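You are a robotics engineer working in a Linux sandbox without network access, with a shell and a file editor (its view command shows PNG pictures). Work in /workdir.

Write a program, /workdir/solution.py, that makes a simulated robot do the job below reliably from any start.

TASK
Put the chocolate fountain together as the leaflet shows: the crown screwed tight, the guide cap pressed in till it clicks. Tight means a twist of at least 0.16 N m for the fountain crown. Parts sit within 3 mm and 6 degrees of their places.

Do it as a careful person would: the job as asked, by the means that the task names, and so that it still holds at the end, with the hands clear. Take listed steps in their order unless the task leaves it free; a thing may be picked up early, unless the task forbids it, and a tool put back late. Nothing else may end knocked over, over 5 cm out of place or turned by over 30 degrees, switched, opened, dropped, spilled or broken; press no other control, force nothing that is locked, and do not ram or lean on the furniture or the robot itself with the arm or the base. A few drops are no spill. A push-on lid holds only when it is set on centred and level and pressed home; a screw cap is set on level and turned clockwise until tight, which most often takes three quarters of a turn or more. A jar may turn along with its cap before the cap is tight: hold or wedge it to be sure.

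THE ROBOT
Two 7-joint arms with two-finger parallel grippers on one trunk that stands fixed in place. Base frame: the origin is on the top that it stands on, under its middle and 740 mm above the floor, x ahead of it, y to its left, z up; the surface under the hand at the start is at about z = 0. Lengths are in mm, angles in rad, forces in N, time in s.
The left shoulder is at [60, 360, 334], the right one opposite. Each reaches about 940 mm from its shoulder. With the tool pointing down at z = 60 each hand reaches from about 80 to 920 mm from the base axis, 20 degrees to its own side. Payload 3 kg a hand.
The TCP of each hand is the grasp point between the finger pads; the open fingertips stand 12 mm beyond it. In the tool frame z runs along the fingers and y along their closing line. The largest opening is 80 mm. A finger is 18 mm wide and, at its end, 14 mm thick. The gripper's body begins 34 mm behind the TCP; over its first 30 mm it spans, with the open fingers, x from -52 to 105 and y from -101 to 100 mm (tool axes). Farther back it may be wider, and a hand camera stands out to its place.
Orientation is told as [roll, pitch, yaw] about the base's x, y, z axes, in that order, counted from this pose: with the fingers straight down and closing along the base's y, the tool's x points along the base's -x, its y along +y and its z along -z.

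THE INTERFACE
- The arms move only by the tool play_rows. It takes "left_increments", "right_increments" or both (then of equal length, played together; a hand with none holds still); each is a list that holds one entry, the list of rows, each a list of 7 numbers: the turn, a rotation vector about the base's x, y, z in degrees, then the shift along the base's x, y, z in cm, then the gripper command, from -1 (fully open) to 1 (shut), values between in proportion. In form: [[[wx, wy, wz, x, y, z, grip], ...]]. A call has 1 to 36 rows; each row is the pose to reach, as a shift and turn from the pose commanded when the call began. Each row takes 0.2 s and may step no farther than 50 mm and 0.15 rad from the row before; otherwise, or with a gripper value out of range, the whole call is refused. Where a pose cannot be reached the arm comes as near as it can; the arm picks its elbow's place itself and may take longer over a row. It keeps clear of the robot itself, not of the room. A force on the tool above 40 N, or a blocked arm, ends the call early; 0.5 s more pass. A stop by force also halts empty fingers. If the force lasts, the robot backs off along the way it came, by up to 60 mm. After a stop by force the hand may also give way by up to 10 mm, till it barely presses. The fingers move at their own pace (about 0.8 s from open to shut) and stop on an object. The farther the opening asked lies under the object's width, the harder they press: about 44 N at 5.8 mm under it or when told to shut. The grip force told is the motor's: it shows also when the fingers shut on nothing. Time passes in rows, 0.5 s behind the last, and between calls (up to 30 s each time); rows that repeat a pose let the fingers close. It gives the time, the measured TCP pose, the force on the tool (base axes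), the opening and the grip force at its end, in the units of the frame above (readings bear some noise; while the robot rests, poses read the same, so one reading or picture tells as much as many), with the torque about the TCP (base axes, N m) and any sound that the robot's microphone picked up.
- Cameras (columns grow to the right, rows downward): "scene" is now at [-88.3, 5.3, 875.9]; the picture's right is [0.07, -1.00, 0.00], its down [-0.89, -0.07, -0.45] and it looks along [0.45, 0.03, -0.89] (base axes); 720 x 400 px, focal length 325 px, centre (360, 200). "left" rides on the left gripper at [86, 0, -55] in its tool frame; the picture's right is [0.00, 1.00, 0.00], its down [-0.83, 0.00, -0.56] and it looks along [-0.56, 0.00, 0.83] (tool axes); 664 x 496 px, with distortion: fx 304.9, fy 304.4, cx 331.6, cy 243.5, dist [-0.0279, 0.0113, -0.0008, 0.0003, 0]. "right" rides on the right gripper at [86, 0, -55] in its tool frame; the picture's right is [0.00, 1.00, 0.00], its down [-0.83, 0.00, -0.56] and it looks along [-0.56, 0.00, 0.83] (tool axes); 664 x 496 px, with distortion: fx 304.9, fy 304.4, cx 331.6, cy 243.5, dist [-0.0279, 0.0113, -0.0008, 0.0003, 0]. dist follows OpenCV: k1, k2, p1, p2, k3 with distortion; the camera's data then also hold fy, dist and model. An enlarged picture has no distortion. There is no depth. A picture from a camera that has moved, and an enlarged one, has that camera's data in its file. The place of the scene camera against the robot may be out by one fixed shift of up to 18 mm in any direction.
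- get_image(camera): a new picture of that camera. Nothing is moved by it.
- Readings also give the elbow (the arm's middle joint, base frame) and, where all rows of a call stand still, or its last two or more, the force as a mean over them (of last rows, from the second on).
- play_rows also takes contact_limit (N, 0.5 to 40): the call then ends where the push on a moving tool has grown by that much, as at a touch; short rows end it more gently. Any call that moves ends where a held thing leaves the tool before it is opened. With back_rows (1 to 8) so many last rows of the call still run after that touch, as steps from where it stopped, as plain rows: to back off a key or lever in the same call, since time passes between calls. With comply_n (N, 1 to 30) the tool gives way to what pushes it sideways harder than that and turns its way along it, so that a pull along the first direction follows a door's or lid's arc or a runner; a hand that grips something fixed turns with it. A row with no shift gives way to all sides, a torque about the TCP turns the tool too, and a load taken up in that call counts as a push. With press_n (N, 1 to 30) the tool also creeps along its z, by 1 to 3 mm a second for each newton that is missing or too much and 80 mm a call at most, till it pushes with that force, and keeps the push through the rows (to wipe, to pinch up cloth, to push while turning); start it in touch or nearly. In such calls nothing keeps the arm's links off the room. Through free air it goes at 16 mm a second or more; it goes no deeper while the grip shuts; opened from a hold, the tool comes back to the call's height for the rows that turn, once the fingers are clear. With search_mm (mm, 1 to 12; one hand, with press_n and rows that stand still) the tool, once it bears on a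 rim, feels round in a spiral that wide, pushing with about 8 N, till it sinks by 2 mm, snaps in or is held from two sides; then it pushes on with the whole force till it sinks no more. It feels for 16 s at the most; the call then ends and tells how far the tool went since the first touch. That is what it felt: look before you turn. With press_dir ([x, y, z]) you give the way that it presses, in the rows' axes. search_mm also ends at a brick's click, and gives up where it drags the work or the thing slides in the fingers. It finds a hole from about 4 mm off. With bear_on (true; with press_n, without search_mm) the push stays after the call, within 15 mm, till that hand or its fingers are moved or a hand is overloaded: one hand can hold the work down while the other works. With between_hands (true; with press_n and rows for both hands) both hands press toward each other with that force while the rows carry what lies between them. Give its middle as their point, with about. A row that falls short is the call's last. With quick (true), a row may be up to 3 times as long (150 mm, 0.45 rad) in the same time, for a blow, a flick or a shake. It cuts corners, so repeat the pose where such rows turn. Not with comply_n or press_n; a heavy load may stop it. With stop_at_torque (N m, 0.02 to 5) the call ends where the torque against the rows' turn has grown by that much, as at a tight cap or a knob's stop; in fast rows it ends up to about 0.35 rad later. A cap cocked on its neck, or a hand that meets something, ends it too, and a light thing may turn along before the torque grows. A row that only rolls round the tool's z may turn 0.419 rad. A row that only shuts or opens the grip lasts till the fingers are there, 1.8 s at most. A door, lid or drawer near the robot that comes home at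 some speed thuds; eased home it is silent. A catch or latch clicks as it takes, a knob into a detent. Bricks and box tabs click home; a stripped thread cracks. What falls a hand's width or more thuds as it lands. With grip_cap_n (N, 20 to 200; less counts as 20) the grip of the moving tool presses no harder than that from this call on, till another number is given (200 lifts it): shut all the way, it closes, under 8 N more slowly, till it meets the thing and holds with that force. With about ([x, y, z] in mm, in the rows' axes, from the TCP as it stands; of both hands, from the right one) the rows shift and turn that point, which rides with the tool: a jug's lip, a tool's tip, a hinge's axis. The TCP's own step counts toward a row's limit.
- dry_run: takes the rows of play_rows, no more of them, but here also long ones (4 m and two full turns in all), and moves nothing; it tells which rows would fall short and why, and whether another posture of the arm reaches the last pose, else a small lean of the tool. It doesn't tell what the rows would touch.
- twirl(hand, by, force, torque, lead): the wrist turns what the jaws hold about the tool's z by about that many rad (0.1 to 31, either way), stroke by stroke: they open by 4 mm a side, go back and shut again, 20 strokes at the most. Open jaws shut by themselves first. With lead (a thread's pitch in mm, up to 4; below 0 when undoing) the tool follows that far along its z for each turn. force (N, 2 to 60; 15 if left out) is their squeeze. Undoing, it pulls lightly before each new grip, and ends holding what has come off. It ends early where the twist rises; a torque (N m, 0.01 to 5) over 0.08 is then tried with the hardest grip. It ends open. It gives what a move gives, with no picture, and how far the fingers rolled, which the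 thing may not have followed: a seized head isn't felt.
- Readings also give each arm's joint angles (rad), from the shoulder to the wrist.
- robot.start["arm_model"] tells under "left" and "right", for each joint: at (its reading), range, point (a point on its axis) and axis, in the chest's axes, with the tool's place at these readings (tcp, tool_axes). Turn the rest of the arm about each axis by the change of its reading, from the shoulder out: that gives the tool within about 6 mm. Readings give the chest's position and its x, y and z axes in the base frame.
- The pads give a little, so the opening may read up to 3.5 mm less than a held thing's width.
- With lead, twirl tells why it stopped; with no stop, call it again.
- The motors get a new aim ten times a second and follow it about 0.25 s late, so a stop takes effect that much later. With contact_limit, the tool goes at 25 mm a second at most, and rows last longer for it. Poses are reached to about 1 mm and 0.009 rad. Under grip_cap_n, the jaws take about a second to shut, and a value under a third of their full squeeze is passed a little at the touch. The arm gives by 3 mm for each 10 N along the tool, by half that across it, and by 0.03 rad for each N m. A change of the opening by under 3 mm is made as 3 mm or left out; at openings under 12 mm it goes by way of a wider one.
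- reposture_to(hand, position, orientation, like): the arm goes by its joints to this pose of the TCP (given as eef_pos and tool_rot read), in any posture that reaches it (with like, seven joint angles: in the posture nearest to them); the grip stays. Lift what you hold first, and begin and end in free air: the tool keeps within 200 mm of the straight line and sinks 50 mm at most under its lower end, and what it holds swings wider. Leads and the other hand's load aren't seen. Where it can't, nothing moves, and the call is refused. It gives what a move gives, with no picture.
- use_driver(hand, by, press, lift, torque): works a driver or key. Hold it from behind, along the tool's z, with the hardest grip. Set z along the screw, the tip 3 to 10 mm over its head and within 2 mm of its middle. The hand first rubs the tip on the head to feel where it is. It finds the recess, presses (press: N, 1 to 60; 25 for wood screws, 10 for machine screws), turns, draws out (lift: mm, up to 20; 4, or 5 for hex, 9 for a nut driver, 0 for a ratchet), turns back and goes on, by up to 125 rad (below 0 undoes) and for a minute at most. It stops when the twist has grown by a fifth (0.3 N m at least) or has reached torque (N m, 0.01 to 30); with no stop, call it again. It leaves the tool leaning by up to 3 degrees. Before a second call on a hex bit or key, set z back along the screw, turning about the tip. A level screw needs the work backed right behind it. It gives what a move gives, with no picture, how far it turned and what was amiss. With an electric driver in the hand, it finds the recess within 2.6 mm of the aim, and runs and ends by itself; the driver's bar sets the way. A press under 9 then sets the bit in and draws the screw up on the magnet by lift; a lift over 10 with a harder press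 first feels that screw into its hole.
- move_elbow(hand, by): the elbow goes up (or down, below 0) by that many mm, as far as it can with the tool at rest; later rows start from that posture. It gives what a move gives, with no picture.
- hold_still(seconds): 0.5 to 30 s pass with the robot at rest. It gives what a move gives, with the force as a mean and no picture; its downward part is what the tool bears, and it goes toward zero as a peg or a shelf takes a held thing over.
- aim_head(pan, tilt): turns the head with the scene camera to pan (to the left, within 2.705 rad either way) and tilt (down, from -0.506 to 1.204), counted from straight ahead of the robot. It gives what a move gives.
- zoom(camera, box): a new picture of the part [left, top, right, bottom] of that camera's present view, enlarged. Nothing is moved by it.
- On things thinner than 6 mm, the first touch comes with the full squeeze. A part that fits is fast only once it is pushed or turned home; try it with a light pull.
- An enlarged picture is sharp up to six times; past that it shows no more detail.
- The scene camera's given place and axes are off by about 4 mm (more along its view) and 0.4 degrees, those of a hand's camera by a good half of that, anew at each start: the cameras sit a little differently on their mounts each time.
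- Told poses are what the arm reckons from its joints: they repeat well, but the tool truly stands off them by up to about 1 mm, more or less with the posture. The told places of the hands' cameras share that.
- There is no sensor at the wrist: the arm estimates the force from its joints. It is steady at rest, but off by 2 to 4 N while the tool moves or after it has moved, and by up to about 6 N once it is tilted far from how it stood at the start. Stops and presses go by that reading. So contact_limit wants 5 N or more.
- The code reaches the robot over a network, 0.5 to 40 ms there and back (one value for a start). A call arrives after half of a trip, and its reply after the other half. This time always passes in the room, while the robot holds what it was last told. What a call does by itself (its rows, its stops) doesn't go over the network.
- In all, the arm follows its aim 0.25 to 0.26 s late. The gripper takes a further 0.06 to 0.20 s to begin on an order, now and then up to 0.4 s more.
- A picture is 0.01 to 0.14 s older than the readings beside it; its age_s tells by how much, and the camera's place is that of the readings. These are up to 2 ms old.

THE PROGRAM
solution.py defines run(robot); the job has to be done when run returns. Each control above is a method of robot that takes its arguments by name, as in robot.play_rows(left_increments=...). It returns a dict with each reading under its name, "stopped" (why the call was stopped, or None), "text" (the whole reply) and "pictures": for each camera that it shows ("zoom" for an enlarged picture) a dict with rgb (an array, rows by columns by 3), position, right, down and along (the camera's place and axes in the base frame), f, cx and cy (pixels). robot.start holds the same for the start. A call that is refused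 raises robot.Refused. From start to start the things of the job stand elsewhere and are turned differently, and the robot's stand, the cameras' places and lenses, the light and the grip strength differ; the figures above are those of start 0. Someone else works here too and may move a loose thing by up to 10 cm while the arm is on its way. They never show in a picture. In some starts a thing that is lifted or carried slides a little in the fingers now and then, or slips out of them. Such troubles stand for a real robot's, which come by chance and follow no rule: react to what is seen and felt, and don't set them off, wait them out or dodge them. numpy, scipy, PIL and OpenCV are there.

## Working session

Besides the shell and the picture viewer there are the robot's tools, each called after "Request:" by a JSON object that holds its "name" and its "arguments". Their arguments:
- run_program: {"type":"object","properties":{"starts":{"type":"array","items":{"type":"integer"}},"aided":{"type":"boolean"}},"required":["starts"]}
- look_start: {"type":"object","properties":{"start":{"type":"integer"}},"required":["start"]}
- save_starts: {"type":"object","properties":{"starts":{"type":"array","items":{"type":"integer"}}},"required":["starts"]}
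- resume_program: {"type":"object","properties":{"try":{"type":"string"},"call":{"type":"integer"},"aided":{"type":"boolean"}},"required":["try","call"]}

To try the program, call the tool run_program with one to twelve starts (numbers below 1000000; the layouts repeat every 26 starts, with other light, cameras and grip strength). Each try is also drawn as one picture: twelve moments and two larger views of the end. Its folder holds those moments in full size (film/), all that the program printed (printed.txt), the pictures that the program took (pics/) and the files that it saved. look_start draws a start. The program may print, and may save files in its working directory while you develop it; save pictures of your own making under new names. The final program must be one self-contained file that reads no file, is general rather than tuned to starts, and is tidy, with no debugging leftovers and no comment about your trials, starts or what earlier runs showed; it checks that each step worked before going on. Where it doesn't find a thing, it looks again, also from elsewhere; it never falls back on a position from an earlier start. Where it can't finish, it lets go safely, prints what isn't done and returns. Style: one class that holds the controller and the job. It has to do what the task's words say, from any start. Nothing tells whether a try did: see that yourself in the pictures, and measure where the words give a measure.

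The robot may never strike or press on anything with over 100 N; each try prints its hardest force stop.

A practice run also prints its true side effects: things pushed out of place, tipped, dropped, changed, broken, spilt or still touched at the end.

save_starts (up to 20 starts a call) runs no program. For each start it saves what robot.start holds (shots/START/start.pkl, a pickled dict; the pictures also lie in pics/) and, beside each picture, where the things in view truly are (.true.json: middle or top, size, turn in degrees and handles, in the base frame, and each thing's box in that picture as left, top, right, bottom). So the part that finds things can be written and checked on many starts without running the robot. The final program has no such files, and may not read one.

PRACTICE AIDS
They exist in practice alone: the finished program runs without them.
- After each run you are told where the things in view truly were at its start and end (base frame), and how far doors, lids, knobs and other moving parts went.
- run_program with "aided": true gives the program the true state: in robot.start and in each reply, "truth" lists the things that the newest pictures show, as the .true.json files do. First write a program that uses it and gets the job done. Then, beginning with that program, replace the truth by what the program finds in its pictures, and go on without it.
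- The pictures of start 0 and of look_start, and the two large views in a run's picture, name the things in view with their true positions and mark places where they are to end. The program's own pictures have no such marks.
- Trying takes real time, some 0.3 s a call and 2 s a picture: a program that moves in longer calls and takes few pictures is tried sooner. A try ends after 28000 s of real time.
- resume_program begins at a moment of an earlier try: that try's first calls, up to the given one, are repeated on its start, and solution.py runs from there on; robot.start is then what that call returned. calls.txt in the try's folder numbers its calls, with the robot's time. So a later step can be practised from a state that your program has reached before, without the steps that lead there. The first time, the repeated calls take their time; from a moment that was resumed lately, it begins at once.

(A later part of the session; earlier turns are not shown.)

```bash
cd /workdir; sed -n 1,400p src/e_job.py
```

```text
# ---------------------------------------------------------------- the controller and the job

class FountainBuilder:
    """One arm works at a time while the other waits at the side. A setback raises RuntimeError.

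    A thing is "seen" when its pose is roughly known and "exact" when it has been measured close up.
    """

    def __init__(self, robot):
        self.robot, self.readings, self.lens = robot, dict(robot.start), {}
        self.arms = [Record(name=name, side=side, opening=80, lens_error=None,
                            shoulder=np.add(robot.start["chest position"], robot.start["arm_model"][name]["point"][0]))
                     for name, side in (("left", 1), ("right", -1))]
        for self.arm in self.arms:
            self.learn_lens(self.arm.name, robot.start, self.tool())
        self.fountain = Record(shape=BASE, pose=None, seen=False, exact=False)
        self.parts = [Record(shape=shape, grip=grip, width=width, seat=seat, play=play, guided=guided, pose=None,
                             seen=False, exact=False, clicked=False, misses=[])
                      for shape, grip, width, seat, play, guided in STEPS]
        self.fitted, self.fixtures, self.board, self.held, self.hold = [], [], pose(), None, None

    # ------------------------------------------------------------ the job

    def run(self):
        try:
            for action, tries in ((self.survey, 4), (self.measure_base, 6), (self.assemble, 18), (self.park, 4)):
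                self.persist(action, tries)
            print("The fountain is together: the crown is tight and the cap has clicked.")
        except Exception as trouble:
            print(f"Stopped: {trouble}. Not done:", ", ".join(part.shape.name for part in self.parts) or "parking")
            self.let_go()

    def persist(self, action, tries):
        for left in reversed(range(tries)):
            try:
                return action()
            except RuntimeError as trouble:
                if not left:
                    raise
                print(f"Trying again: {trouble}.")
                self.back_off()

    def back_off(self):
        """Rises clear of the work, with the part if it is still in the fingers."""
        if not self.held:
            self.set_opening(min(80, self.gap() + 18))
        rise = self.fountain.shape.height + 50 + (self.held.grip if self.held else TIP) - self.tool()[2, 3]
        self.follow([moved(self.tool(), Z * max(rise, 0))], 15)

    def let_go(self):
        for action in (self.back_off, self.set_aside, self.park):
            try:
                if self.held or action != self.set_aside:
                    action()
            except RuntimeError as trouble:
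                print(f"While letting go: {trouble}.")

    def assemble(self):
        while self.parts:
            self.install(self.parts[0])
            self.fitted.append(part := self.parts.pop(0))
            self.fountain.shape = stacked(self.fountain.shape, part.shape, part.seat)

    def install(self, part):
        """Gets a part onto its seat from wherever it is, and makes it fast there."""
        finish = {SMALL.name: self.seat_tiers, CROWN.name: self.tighten_crown, CAP.name: self.press_cap}
        for _ in range(12):
            too_soon = [other for other in self.parts[1:] if other.seen and self.on_axis(other)]
            if self.held is part and angle(self.hold[:3, 2], -Z) < 0.18 and self.serves(self.arm, part):
                self.insert(part)
            elif self.held:
                self.set_aside()
            elif too_soon:
                self.take(too_soon[-1])
            elif self.on_axis(part) and self.is_seated(part, part.play + 2.5):
                return finish[part.shape.name](part) if part.shape.name in finish else None
            else:
                self.take(part)
        raise RuntimeError(f"the {part.shape.name} does not get onto its seat")

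    def on_axis(self, part):
        return part.pose is not None and np.hypot(*apply(np.linalg.inv(self.fountain.pose), part.pose[:3, 3])[:2]) < 6

    def serves(self, arm, part):
        """Whether an arm reaches high enough over the fountain to fit the part."""
        return strain(arm, stance(arm, self.fountain.pose, self.fountain.shape.height + part.grip + 25, 0)) < 1.5

    # ------------------------------------------------------------ taking and setting down

    def take(self, part):
        name = part.shape.name
        if not (part.seen and self.on_axis(part)):
            self.locate(part)
        plan = self.plan_grasp(part, self.arms)
        self.use(plan.arm)
        place, top = middle(part.shape, part.pose), skeleton(part.shape, part.pose)[:, 2].max()
        self.travel(self.viewpoint(place, top + 45, 0, roll_of(plan.arm, plan.tool), part), plan.opening)
        if self.inspect(part, enough=0.3) < 0.72 or not stands(part):
            if not self.examine(part, part.pose, 0.55):
                raise RuntimeError(f"the {name} can't be made out")
        plan = self.plan_grasp(part, [self.arm])
        plan = plan if plan.cost < BARRED else self.plan_grasp(part, self.arms)
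        part.exact = False
        if plan.cost >= BARRED:
            return self.take(self.in_the_way(part))
        part.misses.append(plan.tool)
        self.use(plan.arm)
        up = self.fountain.pose[:3, 2] if self.on_axis(part) else upward(plan.tool)
        self.travel(self.over(part, plan.tool, up, 10), plan.opening)
        if self.feel_way(plan.tool) > 3:
            raise RuntimeError(f"the hand met something on its way to the {name}")
        self.set_opening(0)
        if self.gap() < EMPTY or stands(part) and abs(self.gap() - part.width) > 5:
            raise RuntimeError(f"the fingers did not close on the {name}")
        self.held, self.hold, part.misses = part, np.linalg.inv(self.tool()) @ part.pose, []
        self.hold[1, 3] -= apply(np.linalg.inv(self.tool()), plan.tool[:3, 3])[1]  # the fingers centre it
        if part.shape is SPACER and self.hold[2, 2] > 0:  # it is the same either way up
            self.hold = self.hold @ pose(Z * SPACER.height, X * np.pi)
        if part.shape is AUGER and stands(part) and len(self.fixtures) == 1:
            self.fixtures.append((PEG, part.pose))
        return self.move([moved(self.tool(), 40 * up)], 10)

    def in_the_way(self, part):
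        """The neighbour that has to be moved before a hand can get at the next part."""
        for other in self.parts[1:] if part is self.parts[0] else []:
            if other.seen and apart(other.pose[:3, 3], part.pose[:3, 3]) < 280:
                where, other.pose = other.pose, None
                freed, other.pose = self.plan_grasp(part, self.arms).cost < BARRED, where
                if freed:
                    return other
        raise RuntimeError(f"no hand can get at the {part.shape.name}")

    @staticmethod
    def over(part, tool, up, gap):
        """The tool drawn back till its fingertips are a gap over the part."""
        return moved(tool, ((skeleton(part.shape, part.pose) @ up).max() + gap
                            - (apply(tool, fingers(part.width)) @ up).min()) * up)

    def plan_grasp(self, part, arms):
        """The easiest way to take a part with one of these arms."""
        plans, floor = [], skeleton(part.shape, part.pose)[:, 2].min()
        for where, height, spare, holds in ways_to_hold(part):
            options = []
            for arm in arms:
                detour, serves = effort(arm, part.pose[:3, 3]) + 0.3 * (arm is not self.arm), self.serves(arm, part)
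                for (lean, aside, cost), roll in product(holds, np.linspace(-3.1, 3.1, 41)):
                    tool = stance(arm, where, height, roll, lean, aside)
                    if tool[2, 2] < -0.5:
                        tips = apply(tool, fingers(part.width + spare))
                        lift = max(0, (np.maximum(self.grounded(tips)[:, 2], floor) + 2 - tips[:, 2]).max())
                        cost += detour + 5 * (cost < 5 and not serves) + lift / 4 + BARRED * (lift > 9)
                        cost += 4 * sum((abs(tool - miss) < (0.4, 0.4, 0.4, 15)).all() for miss in part.misses)
                        options.append((cost, arm, moved(tool, lift * upward(tool))))
            plans.append(self.easiest(options, min(80, part.width + spare), part))
            if plans[-1].cost < 6:
                break
        return min(plans, key=lambda plan: plan.cost)

    def set_aside(self):
        """Puts the held part down, as upright as the hand allows, where it is easy to take and to fit."""
        part, shape = self.held, self.held.shape
        self.inspect_hold()
        lean = angle(self.hold[:3, 2], -Z)
        tilts = (0, np.pi / 2) if slender(shape) else np.arange(0, lean, 0.1)
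        tilt = next((tilt for tilt in tilts if abs(lean - tilt) < STEEPEST
                     and apply(self.lowered(0 * Z, 0, tilt), HAND)[:, 2].min() > 8), lean)
        size = bulk(shape) if tilt else shape.radius
        spots = apply(self.board, box((size - 365, size - 125, 0), (365 - size, 125 - size, 0), 25))
        low, high = (np.minimum(self.from_things(spots + rise * Z), self.from_trunk(spots + rise * Z))
                     for rise in (0, PALM + 10 + (0 if tilt else part.grip)))
        efforts = {arm.name: np.array([effort(arm, spot) for spot in spots]) for arm in self.arms}
        cost = (np.maximum(size + 35 - low, 0) / 3 + np.maximum(110 - high, 0) / 15 + efforts[self.arm.name]
                + np.min([efforts[arm.name] + 9 * (not self.serves(arm, part)) for arm in self.arms], axis=0)
                + np.linalg.norm(spots - self.tool()[:3, 3], axis=1) / 1000)
        if lean > 0.7:  # the hand must be able to lean either way there
            cost += np.maximum(abs(apart(spots, self.arm.shoulder) - 450) - 60, 0) / 20
        if part is not self.parts[0]:
            cost += np.maximum(280 - apart(spots, self.parts[0].pose[:3, 3]), 0) / 10
        tool = self.easiest([(cost[k], self.arm, self.lowered(spots[k], yaw, tilt)) for k in np.argsort(cost)[:30]
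                             for yaw in np.arange(16) * np.pi / 8], part.width + 14).tool
        self.travel(moved(tool, 25 * Z))
        self.feel_way(moved(tool, -4 * Z))
        self.release(upward(tool))

    def lowered(self, spot, yaw, tilt):
        """The tool pose in which the held part, tilted so as to right the hand, just touches down on a spot."""
        shape, tool = self.held.shape, pose(turn=Z * yaw) @ np.linalg.inv(self.hold)
        tool = moved(tool, turn=tilt * unit(swing(tool[:3, 2], -Z)))
        lowest = apply(tool, np.vstack([skeleton(shape, self.hold), fingers(self.gap())]))[:, 2].min()
        return moved(tool, spot - (*middle(shape, tool @ self.hold)[:2], lowest))

    def release(self, up):
        """Takes the push off first, or a finger that still bears on the part would drag it along."""
        part, push = self.held, self.readings[self.arm.name + "_force"] @ up
        part.pose = self.tool() @ self.hold
        self.follow([moved(self.tool(), (GIVE * max(push, 0) + 0.5) * up)])
        self.held = None
        self.set_opening(part.width + 14)
        self.move([self.over(part, self.tool(), up, 18)], 15)

    # ------------------------------------------------------------ fitting

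    def insert(self, part):
        """Lines the held part up over the fountain, lowers it as far as it goes and lets go."""
        top = self.fountain.shape.height
        above = top + (25 if part.shape.keyed or slender(part.shape) else 12)
        self.aim(part, above)
        if not self.inspect_hold():
            return self.set_aside()
        axis, seat = self.fountain.pose[:3, 2], self.fountain.pose @ pose(Z * part.seat)
        yaw = heading((self.tool() @ self.hold)[:3, 0] @ seat[:3, :3])
        tool = seat @ pose(turn=Z * (yaw - part.shape.keyed * wrap(yaw, np.pi / 2))) @ np.linalg.inv(self.hold)
        self.move([moved(tool, (above - part.seat) * axis)], 25)
        self.settle(moved(tool, (above - part.seat) * axis))
        # The palm must stay over the auger's tip, so the lower rings slide the last of their way down the tube.
        lowest = max(-2, top + 3 - PALM - self.height_of(tool))
        goal = moved(tool, lowest * axis)
        rise = lowest + self.feel_way(goal)
        if part.shape.keyed and part.guided < rise < 14:
            rise = lowest + self.coax(goal)
        if rise > part.guided:
            raise RuntimeError(f"the {part.shape.name} did not go on")
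        return self.release(axis)

    def aim(self, part, above):
        """Holds the part beside the fountain's top, and measures that top with the same camera."""
        for attempt in range(3):
            if not self.fountain.exact:
                self.measure_base()
            yaws = np.arange(0, 2 * np.pi, np.pi / (2 if part.shape.keyed else 12))
            tools = [self.fountain.pose @ pose(Z * above, Z * yaw) @ np.linalg.inv(self.hold) for yaw in yaws]
            tool = self.easiest([(0, self.arm, tool) for tool in tools], part.width + 14).tool
            beside = [moved(tool, side * (part.shape.radius + 28) * tool[:3, 1]) for side in (-1, 1)]
            self.travel(min(beside, key=lambda option: strain(self.arm, option)
                            + np.linalg.norm((option - self.tool())[:2, 3]) / 100))
            if self.inspect_top(located=attempt > 0):
                return
        raise RuntimeError("the fountain's top can't be made out")

    def coax(self, goal):
        """Pushes lightly on a keyed part while turning it to and fro. Returns how much of the way is left."""
        start, axis = self.tool(), self.fountain.pose[:3, 2]
        for yaw in np.radians([3, -3, 6, -6, 9, -9]):
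            sunk = self.height_of(start) - self.height_of(self.tool())
            if sunk < 4:
                self.follow([moved(start, -sunk * axis, yaw * axis, self.fountain.pose[:3, 3])], rest=3, press_n=6)
        return self.feel_way(moved(self.tool(), (self.height_of(goal) - self.height_of(self.tool())) * axis))

    def height_of(self, where):
        """Height over the fountain's foot, along its axis."""
        return (where - self.fountain.pose)[:3, 3] @ self.fountain.pose[:3, 2]

    def rise(self, part):
        return self.height_of(part.pose) - part.seat

    def wring(self, height, opening, force, stroke=STROKE, **limit):
        """Presses the fingertips on what is at this height and turns it clockwise by one stroke.

        Returns the height at the stroke's end and how far it turned.
        """
        axis = self.fountain.pose[:3, 2]
        over = stance(self.arm, self.fountain.pose, height + TIP + 8, roll_of(self.arm, self.tool()))
        if self.arm.opening != opening:
            self.travel(moved(over, 20 * axis), opening)
            self.move([over], 8)
        start = stance(self.arm, self.fountain.pose, height + TIP + 3, self.arm.side * stroke / 2)
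        self.spin(self.arm.side * (roll_of(self.arm, start) - roll_of(self.arm, self.tool())))
        self.settle(start)
        self.follow([self.tool()], rest=4, press_n=force)
        if force > 20:
            drift = np.cross(axis, np.cross((self.tool() - start)[:3, 3], axis))
            self.follow([moved(self.tool(), -1.5 * drift)], press_n=force)
        self.spin(-stroke, press_n=force, **limit)
        sunk, push = height + TIP - self.height_of(self.tool()), self.readings[self.arm.name + "_force"] @ axis
        turn = self.arm.side * (roll_of(self.arm, start) - roll_of(self.arm, self.tool()))
        self.follow([moved(self.tool(), (GIVE * max(push, 0) + 5 + sunk * (sunk > 7)) * axis)])
        if sunk > 7:
            raise RuntimeError("the fingertips slid off what they were turning")
        return height - sunk, turn

    def seat_tiers(self, part):
        """The upper tiers can catch on their spacers; turning the top one under a push settles both."""
        for force in (9, 9, 14, 9, 14, 18):
            if part.seen and self.rise(part) > 1.2:
                height = self.height_of(part.pose) + 15
                for _ in range(2):
                    height = self.wring(height, 44, force)[0]
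                self.move([moved(self.tool(), 45 * self.fountain.pose[:3, 2])], 15)
                self.inspect_seat(part)
        if not part.seen or self.rise(part) > 2.8:
            raise RuntimeError("the tiers do not settle")

    def tighten_crown(self, part):
        """Runs the crown down, then tightens it under a hard push, which keeps the tube from turning along."""
        height, tight = self.height_of(part.pose) + CROWN.height, False
        for _ in range(8):
            before, height = height, self.wring(height, 36, 11)[0]
            if before - height < 0.9 and height < part.seat + CROWN.height + 1.2:
                break
        height = self.wring(height, 36, 30, 1.5)[0]
        for margin in (1.6, 1.6, 1.6, 1.6, 1.3, 1.3, 1.1, 1.1):
            if not tight:
                height, turn = self.wring(height, 36, 30, 1.5, stop_at_torque=margin * TIGHT)
                tight = turn < 1.2
        self.move([moved(self.tool(), 30 * self.fountain.pose[:3, 2])], 15)
        if not (self.is_seated(part, 1.5) and tight):
            raise RuntimeError("the crown is not tight on its seat")

    def press_cap(self, part):
        """Pushes on the cap's knob with the shut fingertips, ever harder, till it clicks."""
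        axis = self.fountain.pose[:3, 2]
        touch = stance(self.arm, self.fountain.pose, part.seat + CAP.height + TIP, roll_of(self.arm, self.tool()))
        self.set_opening(0)
        self.travel(moved(touch, 12 * axis))
        self.feel_way(moved(touch, -3 * axis))
        for force, deeper in ((18, 0), (30, 0), (None, 3), (None, 7)):
            if not part.clicked:
                self.follow([moved(self.tool(), -deeper * axis)], rest=5, **({"press_n": force} if force else {}))
        self.follow([moved(self.tool(), 45 * axis)], 15)
        if not (self.is_seated(part, 1.5) and part.clicked):
            raise RuntimeError("the cap has not clicked home")

    # ------------------------------------------------------------ finding things

    def survey(self):
        """With both arms out of the way, the head camera finds the board, the leaflet and the parts."""
        for self.arm in self.arms:
            self.park()
        self.call("aim_head", pan=0.0, tilt=1.05)
        self.learn_lens("scene", self.call("get_image", camera="scene"), pose())
        view = self.look((400, 0, 0), 450, camera="scene")
        guesses = [pose((450, 0, BOARD_TOP), Z * yaw) for yaw in np.arange(0, np.pi, 0.025)]
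        board = search([view], BOARD, guesses, grid(240, 7), (10, 0.1, 0.001, 0.03), cropped=False)
        if board.match < 0.5:
            raise RuntimeError("the board can't be seen")
        view.known.append((BOARD, board.pose))
        guesses = [pose((300, 0, 0), Z * yaw) for yaw in np.arange(0, 2 * np.pi, 0.05)]
        leaflet = search([view], LEAFLET, guesses, grid(400, 7), (10, 0.1, 0.001, 0.05), cropped=False)
        self.board, self.fixtures = board.pose, [(LEAFLET, leaflet.pose)]
        self.take_stock([self.look(place, 215, camera="scene") for place in self.stations()], self.everywhere(), 0.5)
        for part in self.parts:
            if not part.seen and self.fountain.seen:  # most likely the base hides it
                part.pose = moved(pose(self.fountain.pose[:3, 3]), 120 * unit(self.fountain.pose[:3, 3] * (1, 1, 0)))

    def measure_base(self):
        self.locate(self.fountain)
        height = max(210, self.fountain.shape.height + 60 + (self.held.grip if self.held else 0))
        self.travel(self.viewpoint(self.fountain.pose[:3, 3], height, 40 if self.held else 0))
        self.inspect(self.fountain)

    def stations(self):
        return apply(self.board, [(along, 0, 0) for along in (-290, 0, 290)])

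    def everywhere(self):
        return apply(self.board, box((-400, -160, 0), (400, 160, 0), 81))

    def grounded(self, points):
        """The places on the board or the table under these points."""
        on_board = (abs(apply(np.linalg.inv(self.board), points)[:, :2]) < (396, 156)).all(1)
        return np.column_stack([points[:, :2], BOARD_TOP * on_board])

    def take_stock(self, views, places, enough):
        """Finds what the views should show: first where it was, then upright or leaning at these places."""
        loose = sorted(self.loose(), key=lambda part: PLAINEST_FIRST.index(part.shape.name))
        wanted = [thing for thing in [self.fountain] + loose
                  if not thing.seen or min(off_centre(view, thing.pose[:3, 3]) for view in views) < 0.85]
        for stage, needed in enumerate((0.55, 0.7, enough)):
            for thing in [thing for thing in wanted if thing.seen or stage]:
                shape = thing.shape
                guesses = upright(shape, places) if stage else spun(shape, [thing.pose])
                guesses += leaning(shape, places) if stage == 2 else []
                doubt = (5, 3, 0.08 if stage == 2 else 0.02, 0.3)
                fit = search(views, shape, guesses, grid(50 if stage else 25, 2.5), doubt, cropped=False)
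                thing.seen = fit.quality > needed
                if thing.seen:
                    wanted = [other for other in wanted if other is not thing]
                    if not thing.exact or apart(fit.pose[:3, 3], thing.pose[:3, 3]) > 6:
                        thing.pose, thing.exact = fit.pose, False
                    for view in views:
                        view.known.append((shape, fit.pose))
                        view.solids.append((shape, fit.pose))

    def locate(self, thing):
        """Looks from above where the thing was; failing that, over the whole board, from two sides."""
        rounds = [(self.stations(), roll, self.everywhere(), 0.58) for roll in (0.8, -1.2)]
        if thing.pose is not None:
            last = self.grounded(middle(thing.shape, thing.pose)[None])
            rounds.insert(0, (last, None, last + grid(160, 80), 0.66))
        for targets, roll, places, enough in rounds:
            views = [self.overlook(target, roll) for target in targets]
            self.take_stock(views, places, enough)
            if thing.seen or thing is not self.fountain and self.rummage(thing, views, places, roll):
                return
        raise RuntimeError(f"the {thing.shape.name} can't be found")

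    def rummage(self, part, views, places, roll):
        """Looks for a part that has fallen over, or into the pan. Says whether it was found."""
        shape, fountain, guesses = part.shape, self.fountain, fallen(part.shape, self.grounded(places))
        for _ in range(2):
            fit = search(views, shape, guesses, grid(42, 2.5), ANY_WAY_UP, cropped=False)
```

```bash
cd /workdir; sed -n 400,780p src/e_job.py
```

```text
            fit = search(views, shape, guesses, grid(42, 2.5), ANY_WAY_UP, cropped=False)
            if fit.quality < 0.48:
                break
            if self.examine(part, fit.pose, 0.62):
                return True
            for view in views:
                view.known.append((shape, fit.pose))
        view = self.overlook(apply(fountain.pose, 70 * Z), roll, 120)
        view.traced.append((fountain.shape, fountain.pose))
        ring = apply(fountain.pose, 50 * round_about_z(np.arange(6) * np.pi / 3)[0])
        fit = search([view], shape, fallen(shape, ring, fountain), grid(30, 2.5), ANY_WAY_UP, cropped=False)
        return fit.quality > 0.42 and self.examine(part, fit.pose, 0.62)

    def overlook(self, place, roll=None, radius=190):
        """A view from high over a place; with no roll given, from where the fountain doesn't hide it."""
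        self.turn_to(place)
        if roll is None:
            offset = (self.fountain.pose[:3, 3] - place)[:2]
            facing = wrap(self.arm.side * (heading(offset) - tool_yaw(self.arm, place, 0)))
            roll = np.clip(facing, -1.8, 1.8) if 40 < np.linalg.norm(offset) < 200 else 0.8
        self.travel(self.viewpoint(place, 310 + (self.held.grip if self.held else 0), 60, roll))
        return self.look(place, radius)

    def turn_to(self, place):
        if not self.held:
            self.use(min(self.arms, key=lambda arm: effort(arm, place) + 0.3 * (arm is not self.arm)))

    def viewpoint(self, place, height, back, roll=0.8, part=None):
        """A pose in easy reach from which the hand's camera sees a place, and the part that is there."""
        options = []
        for turn, further, rise in product(roll + np.linspace(-3, 3, 13), (0, 50, 100, 150), (0, 35, 90)):
            tool = stance(self.arm, pose((*place[:2], rise)), height, turn) @ pose(X * (back + further))
            cost = 2 * strain(self.arm, tool) + abs(turn - roll) + further / 50 + rise / 25
            options.append((cost + (12 * self.screened(tool, place, part) if part else 0), self.arm, tool))
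        return self.easiest(options, 80).tool

    def screened(self, tool, place, part):
        """The share of a part at a place that other things hide from the hand's camera."""
        marks = place + part.shape.radius * round_about_z(np.arange(5) * 0.4 * np.pi)[0]
        sight = np.linspace(marks, (tool @ self.lens[self.arm.name].mount)[:3, 3], 12)[1:]
        return np.mean((self.from_things(sight.reshape(-1, 3), part).reshape(-1, 5) < 2).any(0))

    def calibrate(self):
        """Seen from three sides, a part seems to shift by the error in the camera's given place."""
        def worth(thing):
            awkward = strain(self.arm, stance(self.arm, thing.pose, 210, 0)) > 1 or thing.pose[2, 2] < 0.9995
            return thing.shape.radius - 100 * awkward

        mark = max((thing for thing in [self.fountain] + self.loose() if thing.seen), key=worth)
        rough, rates, places = mark.pose[:2, 3].copy(), [], []
        for roll in (1.6, 0, -1.6):
            self.travel(stance(self.arm, pose(mark.pose[:3, 3]), max(165, mark.shape.height + 60), roll), 80)
            self.inspect(mark, 25, (-5, 0, 5))
            rates.append(np.hstack([np.eye(3)[:, :2], self.tool()[:3, :3]]))
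            places.append(mark.pose[:3, 3] - BOARD_TOP * Z)
        solution, misfit = np.linalg.lstsq(np.vstack(rates), np.hstack(places), rcond=None)[:2]
        if misfit[0] > 6:
            raise RuntimeError(f"the {mark.shape.name} did not keep still")
        if all(arm.lens_error is None for arm in self.arms):  # the head camera is out by much the same everywhere
            for _, where in [(BOARD, self.board)] + self.solids(mark):
                where[:2, 3] += solution[:2] - rough
        self.arm.lens_error, mark.pose[:3, 3] = solution[2:], (*solution[:2], BOARD_TOP)

    # ------------------------------------------------------------ measuring things

    def close_ups(self, thing, where, slack=10):
        """A view of the whole thing and, for the auger, a closer one of its flight's end."""
        shape, others = thing.shape, self.solids(thing)
        views = [self.look(middle(shape, where), bulk(shape) + slack, others)]
        if shape is AUGER:
            views.append(self.look(apply(where, Z * (shape.height - 20)), 18 + slack, others))
        return views

    def inspect(self, thing, slack=10, rises=(0,), enough=0.55):
        """Measures a thing that stands under the hand. Returns how well it matched."""
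        shape, doubt, shifts = thing.shape, (3, 3, 0.1, 0.2), grid(slack, 1.5)
        views, place = self.close_ups(thing, thing.pose, slack), [middle(shape, thing.pose)]
        fit = measure(views, shape, spun(shape, [moved(thing.pose, rise * Z) for rise in rises]), shifts, doubt)
        if fit.match < 0.75:
            other = measure(views, shape, upright(shape, place) + leaning(shape, place), shifts, doubt)
            fit = max(fit, other, key=lambda fit: fit.match)
        thing.seen = thing.exact = fit.match > enough
        if not thing.seen:
            raise RuntimeError(f"the {shape.name} is not where it was")
        thing.pose = levelled(views, shape, fit.pose)
        return fit.match

    def examine(self, part, guess, enough):
        """Works out from two sides how a part lies. Says whether it is there."""
        shape, place, views = part.shape, middle(part.shape, guess), []
        self.turn_to(place)
        for roll in (0.9, -0.9):
            self.travel(self.viewpoint(place, place[2] + bulk(shape) + 70, 0, roll, part), 80)
            views.append(self.look(place, bulk(shape) + 16, self.solids(part)))
        under = self.grounded(place[None])
        guesses = [guess] + fallen(shape, under)
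        if apart(place, self.fountain.pose[:3, 3]) < BASE.radius + bulk(shape):
            guesses += fallen(shape, under, self.fountain)
        fit = attitude(views, shape, guesses)
        part.seen = part.exact = fit.match > enough
        if part.seen:
            part.pose = levelled(views, shape, fit.pose)
        return part.seen

    def inspect_hold(self):
        """Measures how the held part sits in the fingers, where it may have slid and swung. Says whether it could."""
        shape, tool = self.held.shape, self.tool()
        where, (across, closing, along) = tool @ self.hold, tool[:3, :3].T
        views = self.close_ups(self.held, where)
        fit = measure(views, shape, [where], box((-2, -2, -2), (2, 2, 2), 1), (1, 1, 0.015, 0.1))
        if fit.match < 0.85:
            for sway, reach in ((0.2, 6 + shape.height / 7), (0.04, 4)):
                guesses = [moved(where, side * closing, tip * closing, tool[:3, 3])
                           for tip, side in product(np.linspace(-sway, sway, 21), (-1.2, 0, 1.2))]
                where = search(views[:1], shape, guesses, grid(reach, 1, across, along), (1, 1, 0.03, 0.01)).pose
            slid = measure(views, shape, [where], grid(1, 1), (1, 1, 0.03, 0.1))
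            fit = slid if slid.match > fit.match + 0.03 else fit
        if fit.match > 0.55:
            self.hold = np.linalg.inv(tool) @ fit.pose
        return fit.match > 0.55

    def inspect_top(self, located):
        """Measures where the fountain's top is. Says whether it was there."""
        fountain, axis = self.fountain, self.fountain.pose[:3, 2]
        load = [(self.held.shape, self.tool() @ self.hold)]
        view = self.look(apply(fountain.pose, Z * (fountain.shape.height - 12)), 28, load)
        fit = measure([view], fountain.shape, [fountain.pose], grid(6, 1), (2, 0.3, 1e-4, 0.1))
        if (located or fit.match > 0.4) and 0 < len(self.fitted) <= 3:
            self.check_drive(view, fit.pose)
        fountain.seen = fountain.exact = fit.match > 0.4
        if fountain.seen:
            top = apply(fit.pose, Z * fountain.shape.height)
            where = moved(fit.pose, turn=swing(fit.pose[:3, 2], axis), about=top)
            fountain.pose = moved(where, -self.height_of(where) * axis)
        return fountain.seen

    def check_drive(self, view, foot):
        """The coupling or the auger may be knocked off before the tiers are on. Then the steps are gone over again."""
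        part = self.fitted[:2][-1]
        view.solids += [(later.shape, foot @ pose(Z * later.seat)) for later in self.fitted[2:]]
        if measure([view], part.shape, [foot @ pose(Z * part.seat)], grid(2, 0.5), (1, 0.3, 1e-3, 0.1)).match < 0.62:
            self.parts, self.fitted = self.fitted + self.parts, []
            self.fountain.shape, self.fountain.exact, part.seen = BASE, False, False
            raise RuntimeError(f"the {part.shape.name} is off its seat")

    def inspect_seat(self, part):
        """Measures a part that has been set on the fountain, from a second side if need be."""
        fountain, axis, roll = self.fountain, self.fountain.pose[:3, 2], roll_of(self.arm, self.tool())
        seat, best = moved(part.pose, -self.rise(part) * axis), 0.55
        top = apply(fountain.pose, Z * max(part.seat + part.shape.height, fountain.shape.height))
        part.seen = False
        for turn in (roll, roll - np.copysign(1.5, roll)):
            if best < 0.7:
                self.travel(self.viewpoint(top, top[2] + 30, 30, turn), 80)
                rises = np.arange(-3, 14, 0.7)[:, None] * axis
                fit = measure(self.close_ups(part, seat, 14), part.shape, [seat], rises, (0.5, 2, 0.01, 0.1))
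                if fit.match > best and np.linalg.norm(np.cross(fit.pose[:3, 3] - top, axis)) < 3.5:
                    part.pose, part.seen, best = fit.pose, True, fit.match

    def is_seated(self, part, tolerance):
        self.inspect_seat(part)
        seated = part.seen and self.rise(part) < tolerance
        if seated and part.shape is AUGER:  # from now on its flight tells the fountain's yaw
            yaw = heading(part.pose[:3, 0] @ self.fountain.pose[:3, :3])
            self.fountain.pose = self.fountain.pose @ pose(turn=Z * yaw)
        return seated

    def learn_lens(self, camera, reply, carrier):
        view = view_of(reply["pictures"][camera])
        mount = pose(view.eye)
        mount[:3, :3] = view.axes
        self.lens[camera] = Record(mount=np.linalg.inv(carrier) @ mount, focal=view.focal, centre=view.centre,
                                   size=np.array(view.rgb.shape[1::-1]))

    def look(self, place, radius, solids=(), camera=None):
        """An enlarged view of a ball, from the working hand's camera unless another is named."""
        lens, carrier = self.lens[camera or self.arm.name], pose() if camera else self.tool()
        local = apply(np.linalg.inv(carrier @ lens.mount), place)
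        scale = lens.focal / max(local[2], 1)
        half = lens.size / 2 * np.clip(2 * radius * scale / lens.size[1], 1 / 6, 0.99)
        centre = np.clip(lens.centre + local[:2] * scale, half, lens.size - half)
        corners = np.hstack([centre - half, centre + half]).tolist()
        view = view_of(self.call("zoom", camera=camera or self.arm.name, box=corners)["pictures"]["zoom"])
        view.solids += solids
        if not camera:
            view.solids += [(FINGER, carrier @ pose((0, side * (self.gap() / 2 + 8), -PALM))) for side in (-1, 1)]
            if self.arm.lens_error is not None:
                view.eye -= carrier[:3, :3] @ self.arm.lens_error
        return view

    # ------------------------------------------------------------ keeping clear

    def easiest(self, options, opening, but=None):
        """The best of some (cost, arm, tool pose), counting also strain, turning and lack of room."""
        plans, best = [], Record(cost=np.inf, arm=self.arm, tool=self.tool(), opening=opening)
        for cost, arm, tool in options:
            turn, stretch = abs(roll_of(arm, tool) - roll_of(arm, self.tool(arm))), strain(arm, tool)
            cost += stretch + 0.1 * turn + BARRED * (stretch > 2.4)
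            plans.append(Record(cost=cost, arm=arm, tool=tool, opening=opening))
        for plan in sorted(plans, key=lambda plan: plan.cost):
            if plan.cost >= best.cost:
                break
            room = self.room(plan.arm, plan.tool, opening, but)
            plan.cost += 0.02 * max(0, 25 - room) ** 2 + BARRED * (room < 1.5)
            if plan.cost < min(best.cost, BARRED) and plan.tool[2, 2] > -0.95:
                plan.cost += BARRED * (not self.reaches(plan.arm, plan.tool))
            best = min(best, plan, key=lambda plan: plan.cost)
        return best

    def reaches(self, arm, tool):
        start = self.tool(arm)
        way = arc(arm, start, moved(tool, 80 * Z))[3::3] + [moved(tool, 80 * Z), tool]
        text = self.call("dry_run", **self.rows(arm, start, way))["text"]
        return "fall short" not in text or arm is not self.arm and "other arm" in text

    def loose(self):
        return [part for part in self.parts if part is not self.held]

    def solids(self, but=None):
        return self.fixtures + [(thing.shape, thing.pose) for thing in [self.fountain] + self.loose()
                                if thing.pose is not None and thing is not but]

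    def room(self, arm, tool, opening, but=None, body=HAND):
        """The gap that the hand and the forearm leave to everything else. Flat ground needs less of it."""
        body, wrist = apply(tool, body), wrist_of(arm, tool)
        half = (arm.shoulder - wrist) / 2
        forearm = half + np.sqrt(max(LINK ** 2 - half @ half, 0)) * Z
        inward = arm.side * unit(np.cross(forearm, tool[:3, 2]))  # the forearm bulges to that side
        balls = wrist + [0 * Z, 62 * inward, 55 * inward + 0.3 * forearm, 0.3 * forearm, 0.55 * forearm]
        points = np.vstack([body, apply(tool, fingers(opening)), balls])
        girth = np.repeat([0, 58], [len(points) - len(balls), len(balls)])
        return min((self.from_things(points, but) - girth).min(), self.from_trunk(body).min(),
                   2.5 * (body - self.grounded(body))[:, 2].min())

    def from_things(self, points, but=None):
        return np.min([np.full(len(points), 500)] + [distance(*solid, points) for solid in self.solids(but)], axis=0)

    def from_trunk(self, points):
        """Distance from the head's mast and from the pedestals, which widen into the shoulders."""
        girth = np.interp(points[:, 2], (180, 260), (108, 135))
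        return np.min([apart(points, 0) - 45] + [apart(points, arm.shoulder) - girth for arm in self.arms], axis=0)

    def clear_height(self, tool, lowest, margin):
        """The first height from the lowest up where the hand and its load have a margin, else the roomiest."""
        body = np.vstack([HAND, skeleton(self.held.shape, self.hold)]) if self.held else HAND
        opening, options = max(self.gap(), self.arm.opening), []
        for height in np.arange(lowest, max(440, lowest + 1), 15):
            room = self.room(self.arm, moved(tool, (height - tool[2, 3]) * Z), opening, body=body)
            if room > margin:
                return height
            options.append((height / 100 - room, height))
        return min(options)[1]

    # ------------------------------------------------------------ moving

    def use(self, arm):
        for self.arm in self.arms:
            if self.arm is not arm or self.twisted():
                self.park()
        self.arm = arm
        if arm.lens_error is None and any(thing.seen for thing in [self.fountain] + self.loose()):
            self.calibrate()

    def park(self):
        """Swings the arm aside, and further round if the other may need the room at its shoulder."""
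        arm, twisted = self.arm, self.twisted()
        crowded = any(part.seen and apart(part.pose[:3, 3], arm.shoulder) < 280 for part in self.parts)
        bearing = 1.5 if crowded else 0.7
        if twisted or arm.side * heading(self.tool()[:3, 3] - arm.shoulder) < bearing - 0.1:
            self.travel(stance(arm, pose(arm.shoulder, Z * arm.side * bearing) @ pose(520 * X), 20, 0.8))
        if twisted:
            with suppress(RuntimeError):
                self.call("reposture_to", hand=arm.name, position=list(self.readings[arm.name + "_eef_pos"]),
                          orientation=list(self.readings[arm.name + "_tool_rot"]), like=[-bearing, *EASY_JOINTS])

    def twisted(self):
        """Whether the upper arm has wound round so far that the elbow will swing sideways and down."""
        return abs(self.readings[self.arm.name + "_joint angles"][2]) > 1.25

    def travel(self, goal, opening=None):
        """Goes to a pose by a way that keeps clear of everything. A part is carried no higher than it must be."""
        ends, way = np.array([self.tool()[:3, 3], goal[:3, 3]]), arc(self.arm, self.tool(), goal)
        self.arm.opening = opening or self.arm.opening
        away = np.array([apart(ends, tool[:3, 3]) for tool in way])
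        lows = [ends[:, 2].min() if self.held else tool[2, 3] for tool in way]
        margins = np.minimum(35, 8 + away.min(1) / 3)
        rises = [self.clear_height(tool, low, margin) - low for tool, low, margin in zip(way, lows, margins)]
        heights = lows + maximum_filter1d(rises, 3)
        if self.held:
            heights = np.maximum(heights, (ends[:, 2] - 4 * np.maximum(away - 90, 0)).max(1))
        heights = np.minimum(np.maximum.accumulate(heights), np.maximum.accumulate(heights[::-1])[::-1])
        self.move([moved(tool, (height - tool[2, 3]) * Z) for tool, height in zip(way, heights)] + [goal])

    def move(self, way, step=45):
        """A move through free air that has to arrive."""
        stopped = self.follow(way, step, rest=1)
        if stopped or np.linalg.norm((self.tool() - way[-1])[:3, 3]) > 10:
            raise RuntimeError(f"the {self.arm.name} hand did not get there ({stopped or 'out of reach'})")

    def settle(self, goal):
        for _ in range(2):
            shift, turn = (self.tool() - goal)[:3, 3], turn_between(self.tool(), goal)
            if np.linalg.norm(shift) > 0.4 or np.linalg.norm(turn) > 0.005:
                self.follow([goal])

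    def feel_way(self, goal):
        """Moves slowly till the goal or a touch. Returns how much of the way is left."""
        left = np.inf
        while left > 2.5:
            before, stopped = left, self.follow([goal], 4.9, contact_limit=7)
            left = np.linalg.norm((self.tool() - goal)[:3, 3])
            if not stopped or before - left < 1.5:
                break
        return left

    def spin(self, yaw, **options):
        """Rolls the tool about its own axis, anticlockwise as seen from above."""
        start = self.tool()
        way = [start @ pose(turn=-Z * turn) for turn in np.linspace(0, yaw, 2 + int(abs(yaw) / 0.35))[1:]]
        stopped = self.follow(way, turn_step=0.4, rest=1, **options)
        if stopped and "torque grew" not in stopped:
            raise RuntimeError("the hand was stopped while turning")

    def follow(self, way, step=45, turn_step=0.14, rest=0, **options):
        """Plays a way of tool poses. Returns why it was stopped, if it was."""
        poses = [self.tool()]
        for goal in way:
            last = poses[-1]
            shift, turn = (goal - last)[:3, 3], turn_between(last, goal)
            count = 1 + int(max(np.linalg.norm(shift) / step, np.linalg.norm(turn) / turn_step))
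            poses += [moved(last, shift * share, turn * share) for share in np.arange(1, count + 1) / count]
        poses += poses[-1:] * rest
        for first in range(0, len(poses) - 1, 36):
            rows = self.rows(self.arm, poses[first], poses[first + 1:first + 37])
            stopped = self.call("play_rows", **rows, **options)["stopped"]
            if self.held and (self.gap() < EMPTY or "left the tool" in (stopped or "")):
                self.lose_part()
            if stopped:
                return stopped
        return None

    def lose_part(self):
        """A part that slips out over the fountain's axis may have landed on its seat; else it is on the ground."""
        part, self.held = self.held, None
        part.pose, part.seen = self.tool() @ self.hold, False
        if not self.on_axis(part):
            part.pose = pose(self.grounded(part.pose[None, :3, 3])[0])
        raise RuntimeError(f"the {part.shape.name} slipped out")

    @staticmethod
    def rows(arm, origin, way):
        rows = [[*np.degrees(turn_between(origin, where)), *(where - origin)[:3, 3] / 10, 1 - arm.opening / 40]
                for where in way]
        return {arm.name + "_increments": [np.array(rows).tolist()]}

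    def set_opening(self, opening):
        self.arm.opening = opening
        self.follow([self.tool()])

    def call(self, name, **arguments):
        try:
            reply = getattr(self.robot, name)(**arguments)
        except self.robot.Refused as refusal:
            raise RuntimeError(f"{name} was refused ({refusal})") from refusal
        self.readings.update(reply)
        if self.parts and any(line.startswith("heard") and "snap" in line for line in reply["text"].splitlines()):
            self.parts[0].clicked = True
        return reply

    def tool(self, arm=None):
        name = (arm or self.arm).name
        turn = Rotation.from_euler("xyz", self.readings[name + "_tool_rot"]).as_rotvec()
        return pose(self.readings[name + "_eef_pos"], turn) @ DOWN

    def gap(self):
        return self.readings[self.arm.name + "_finger_gap"]


def run(robot):
    FountainBuilder(robot).run()
```

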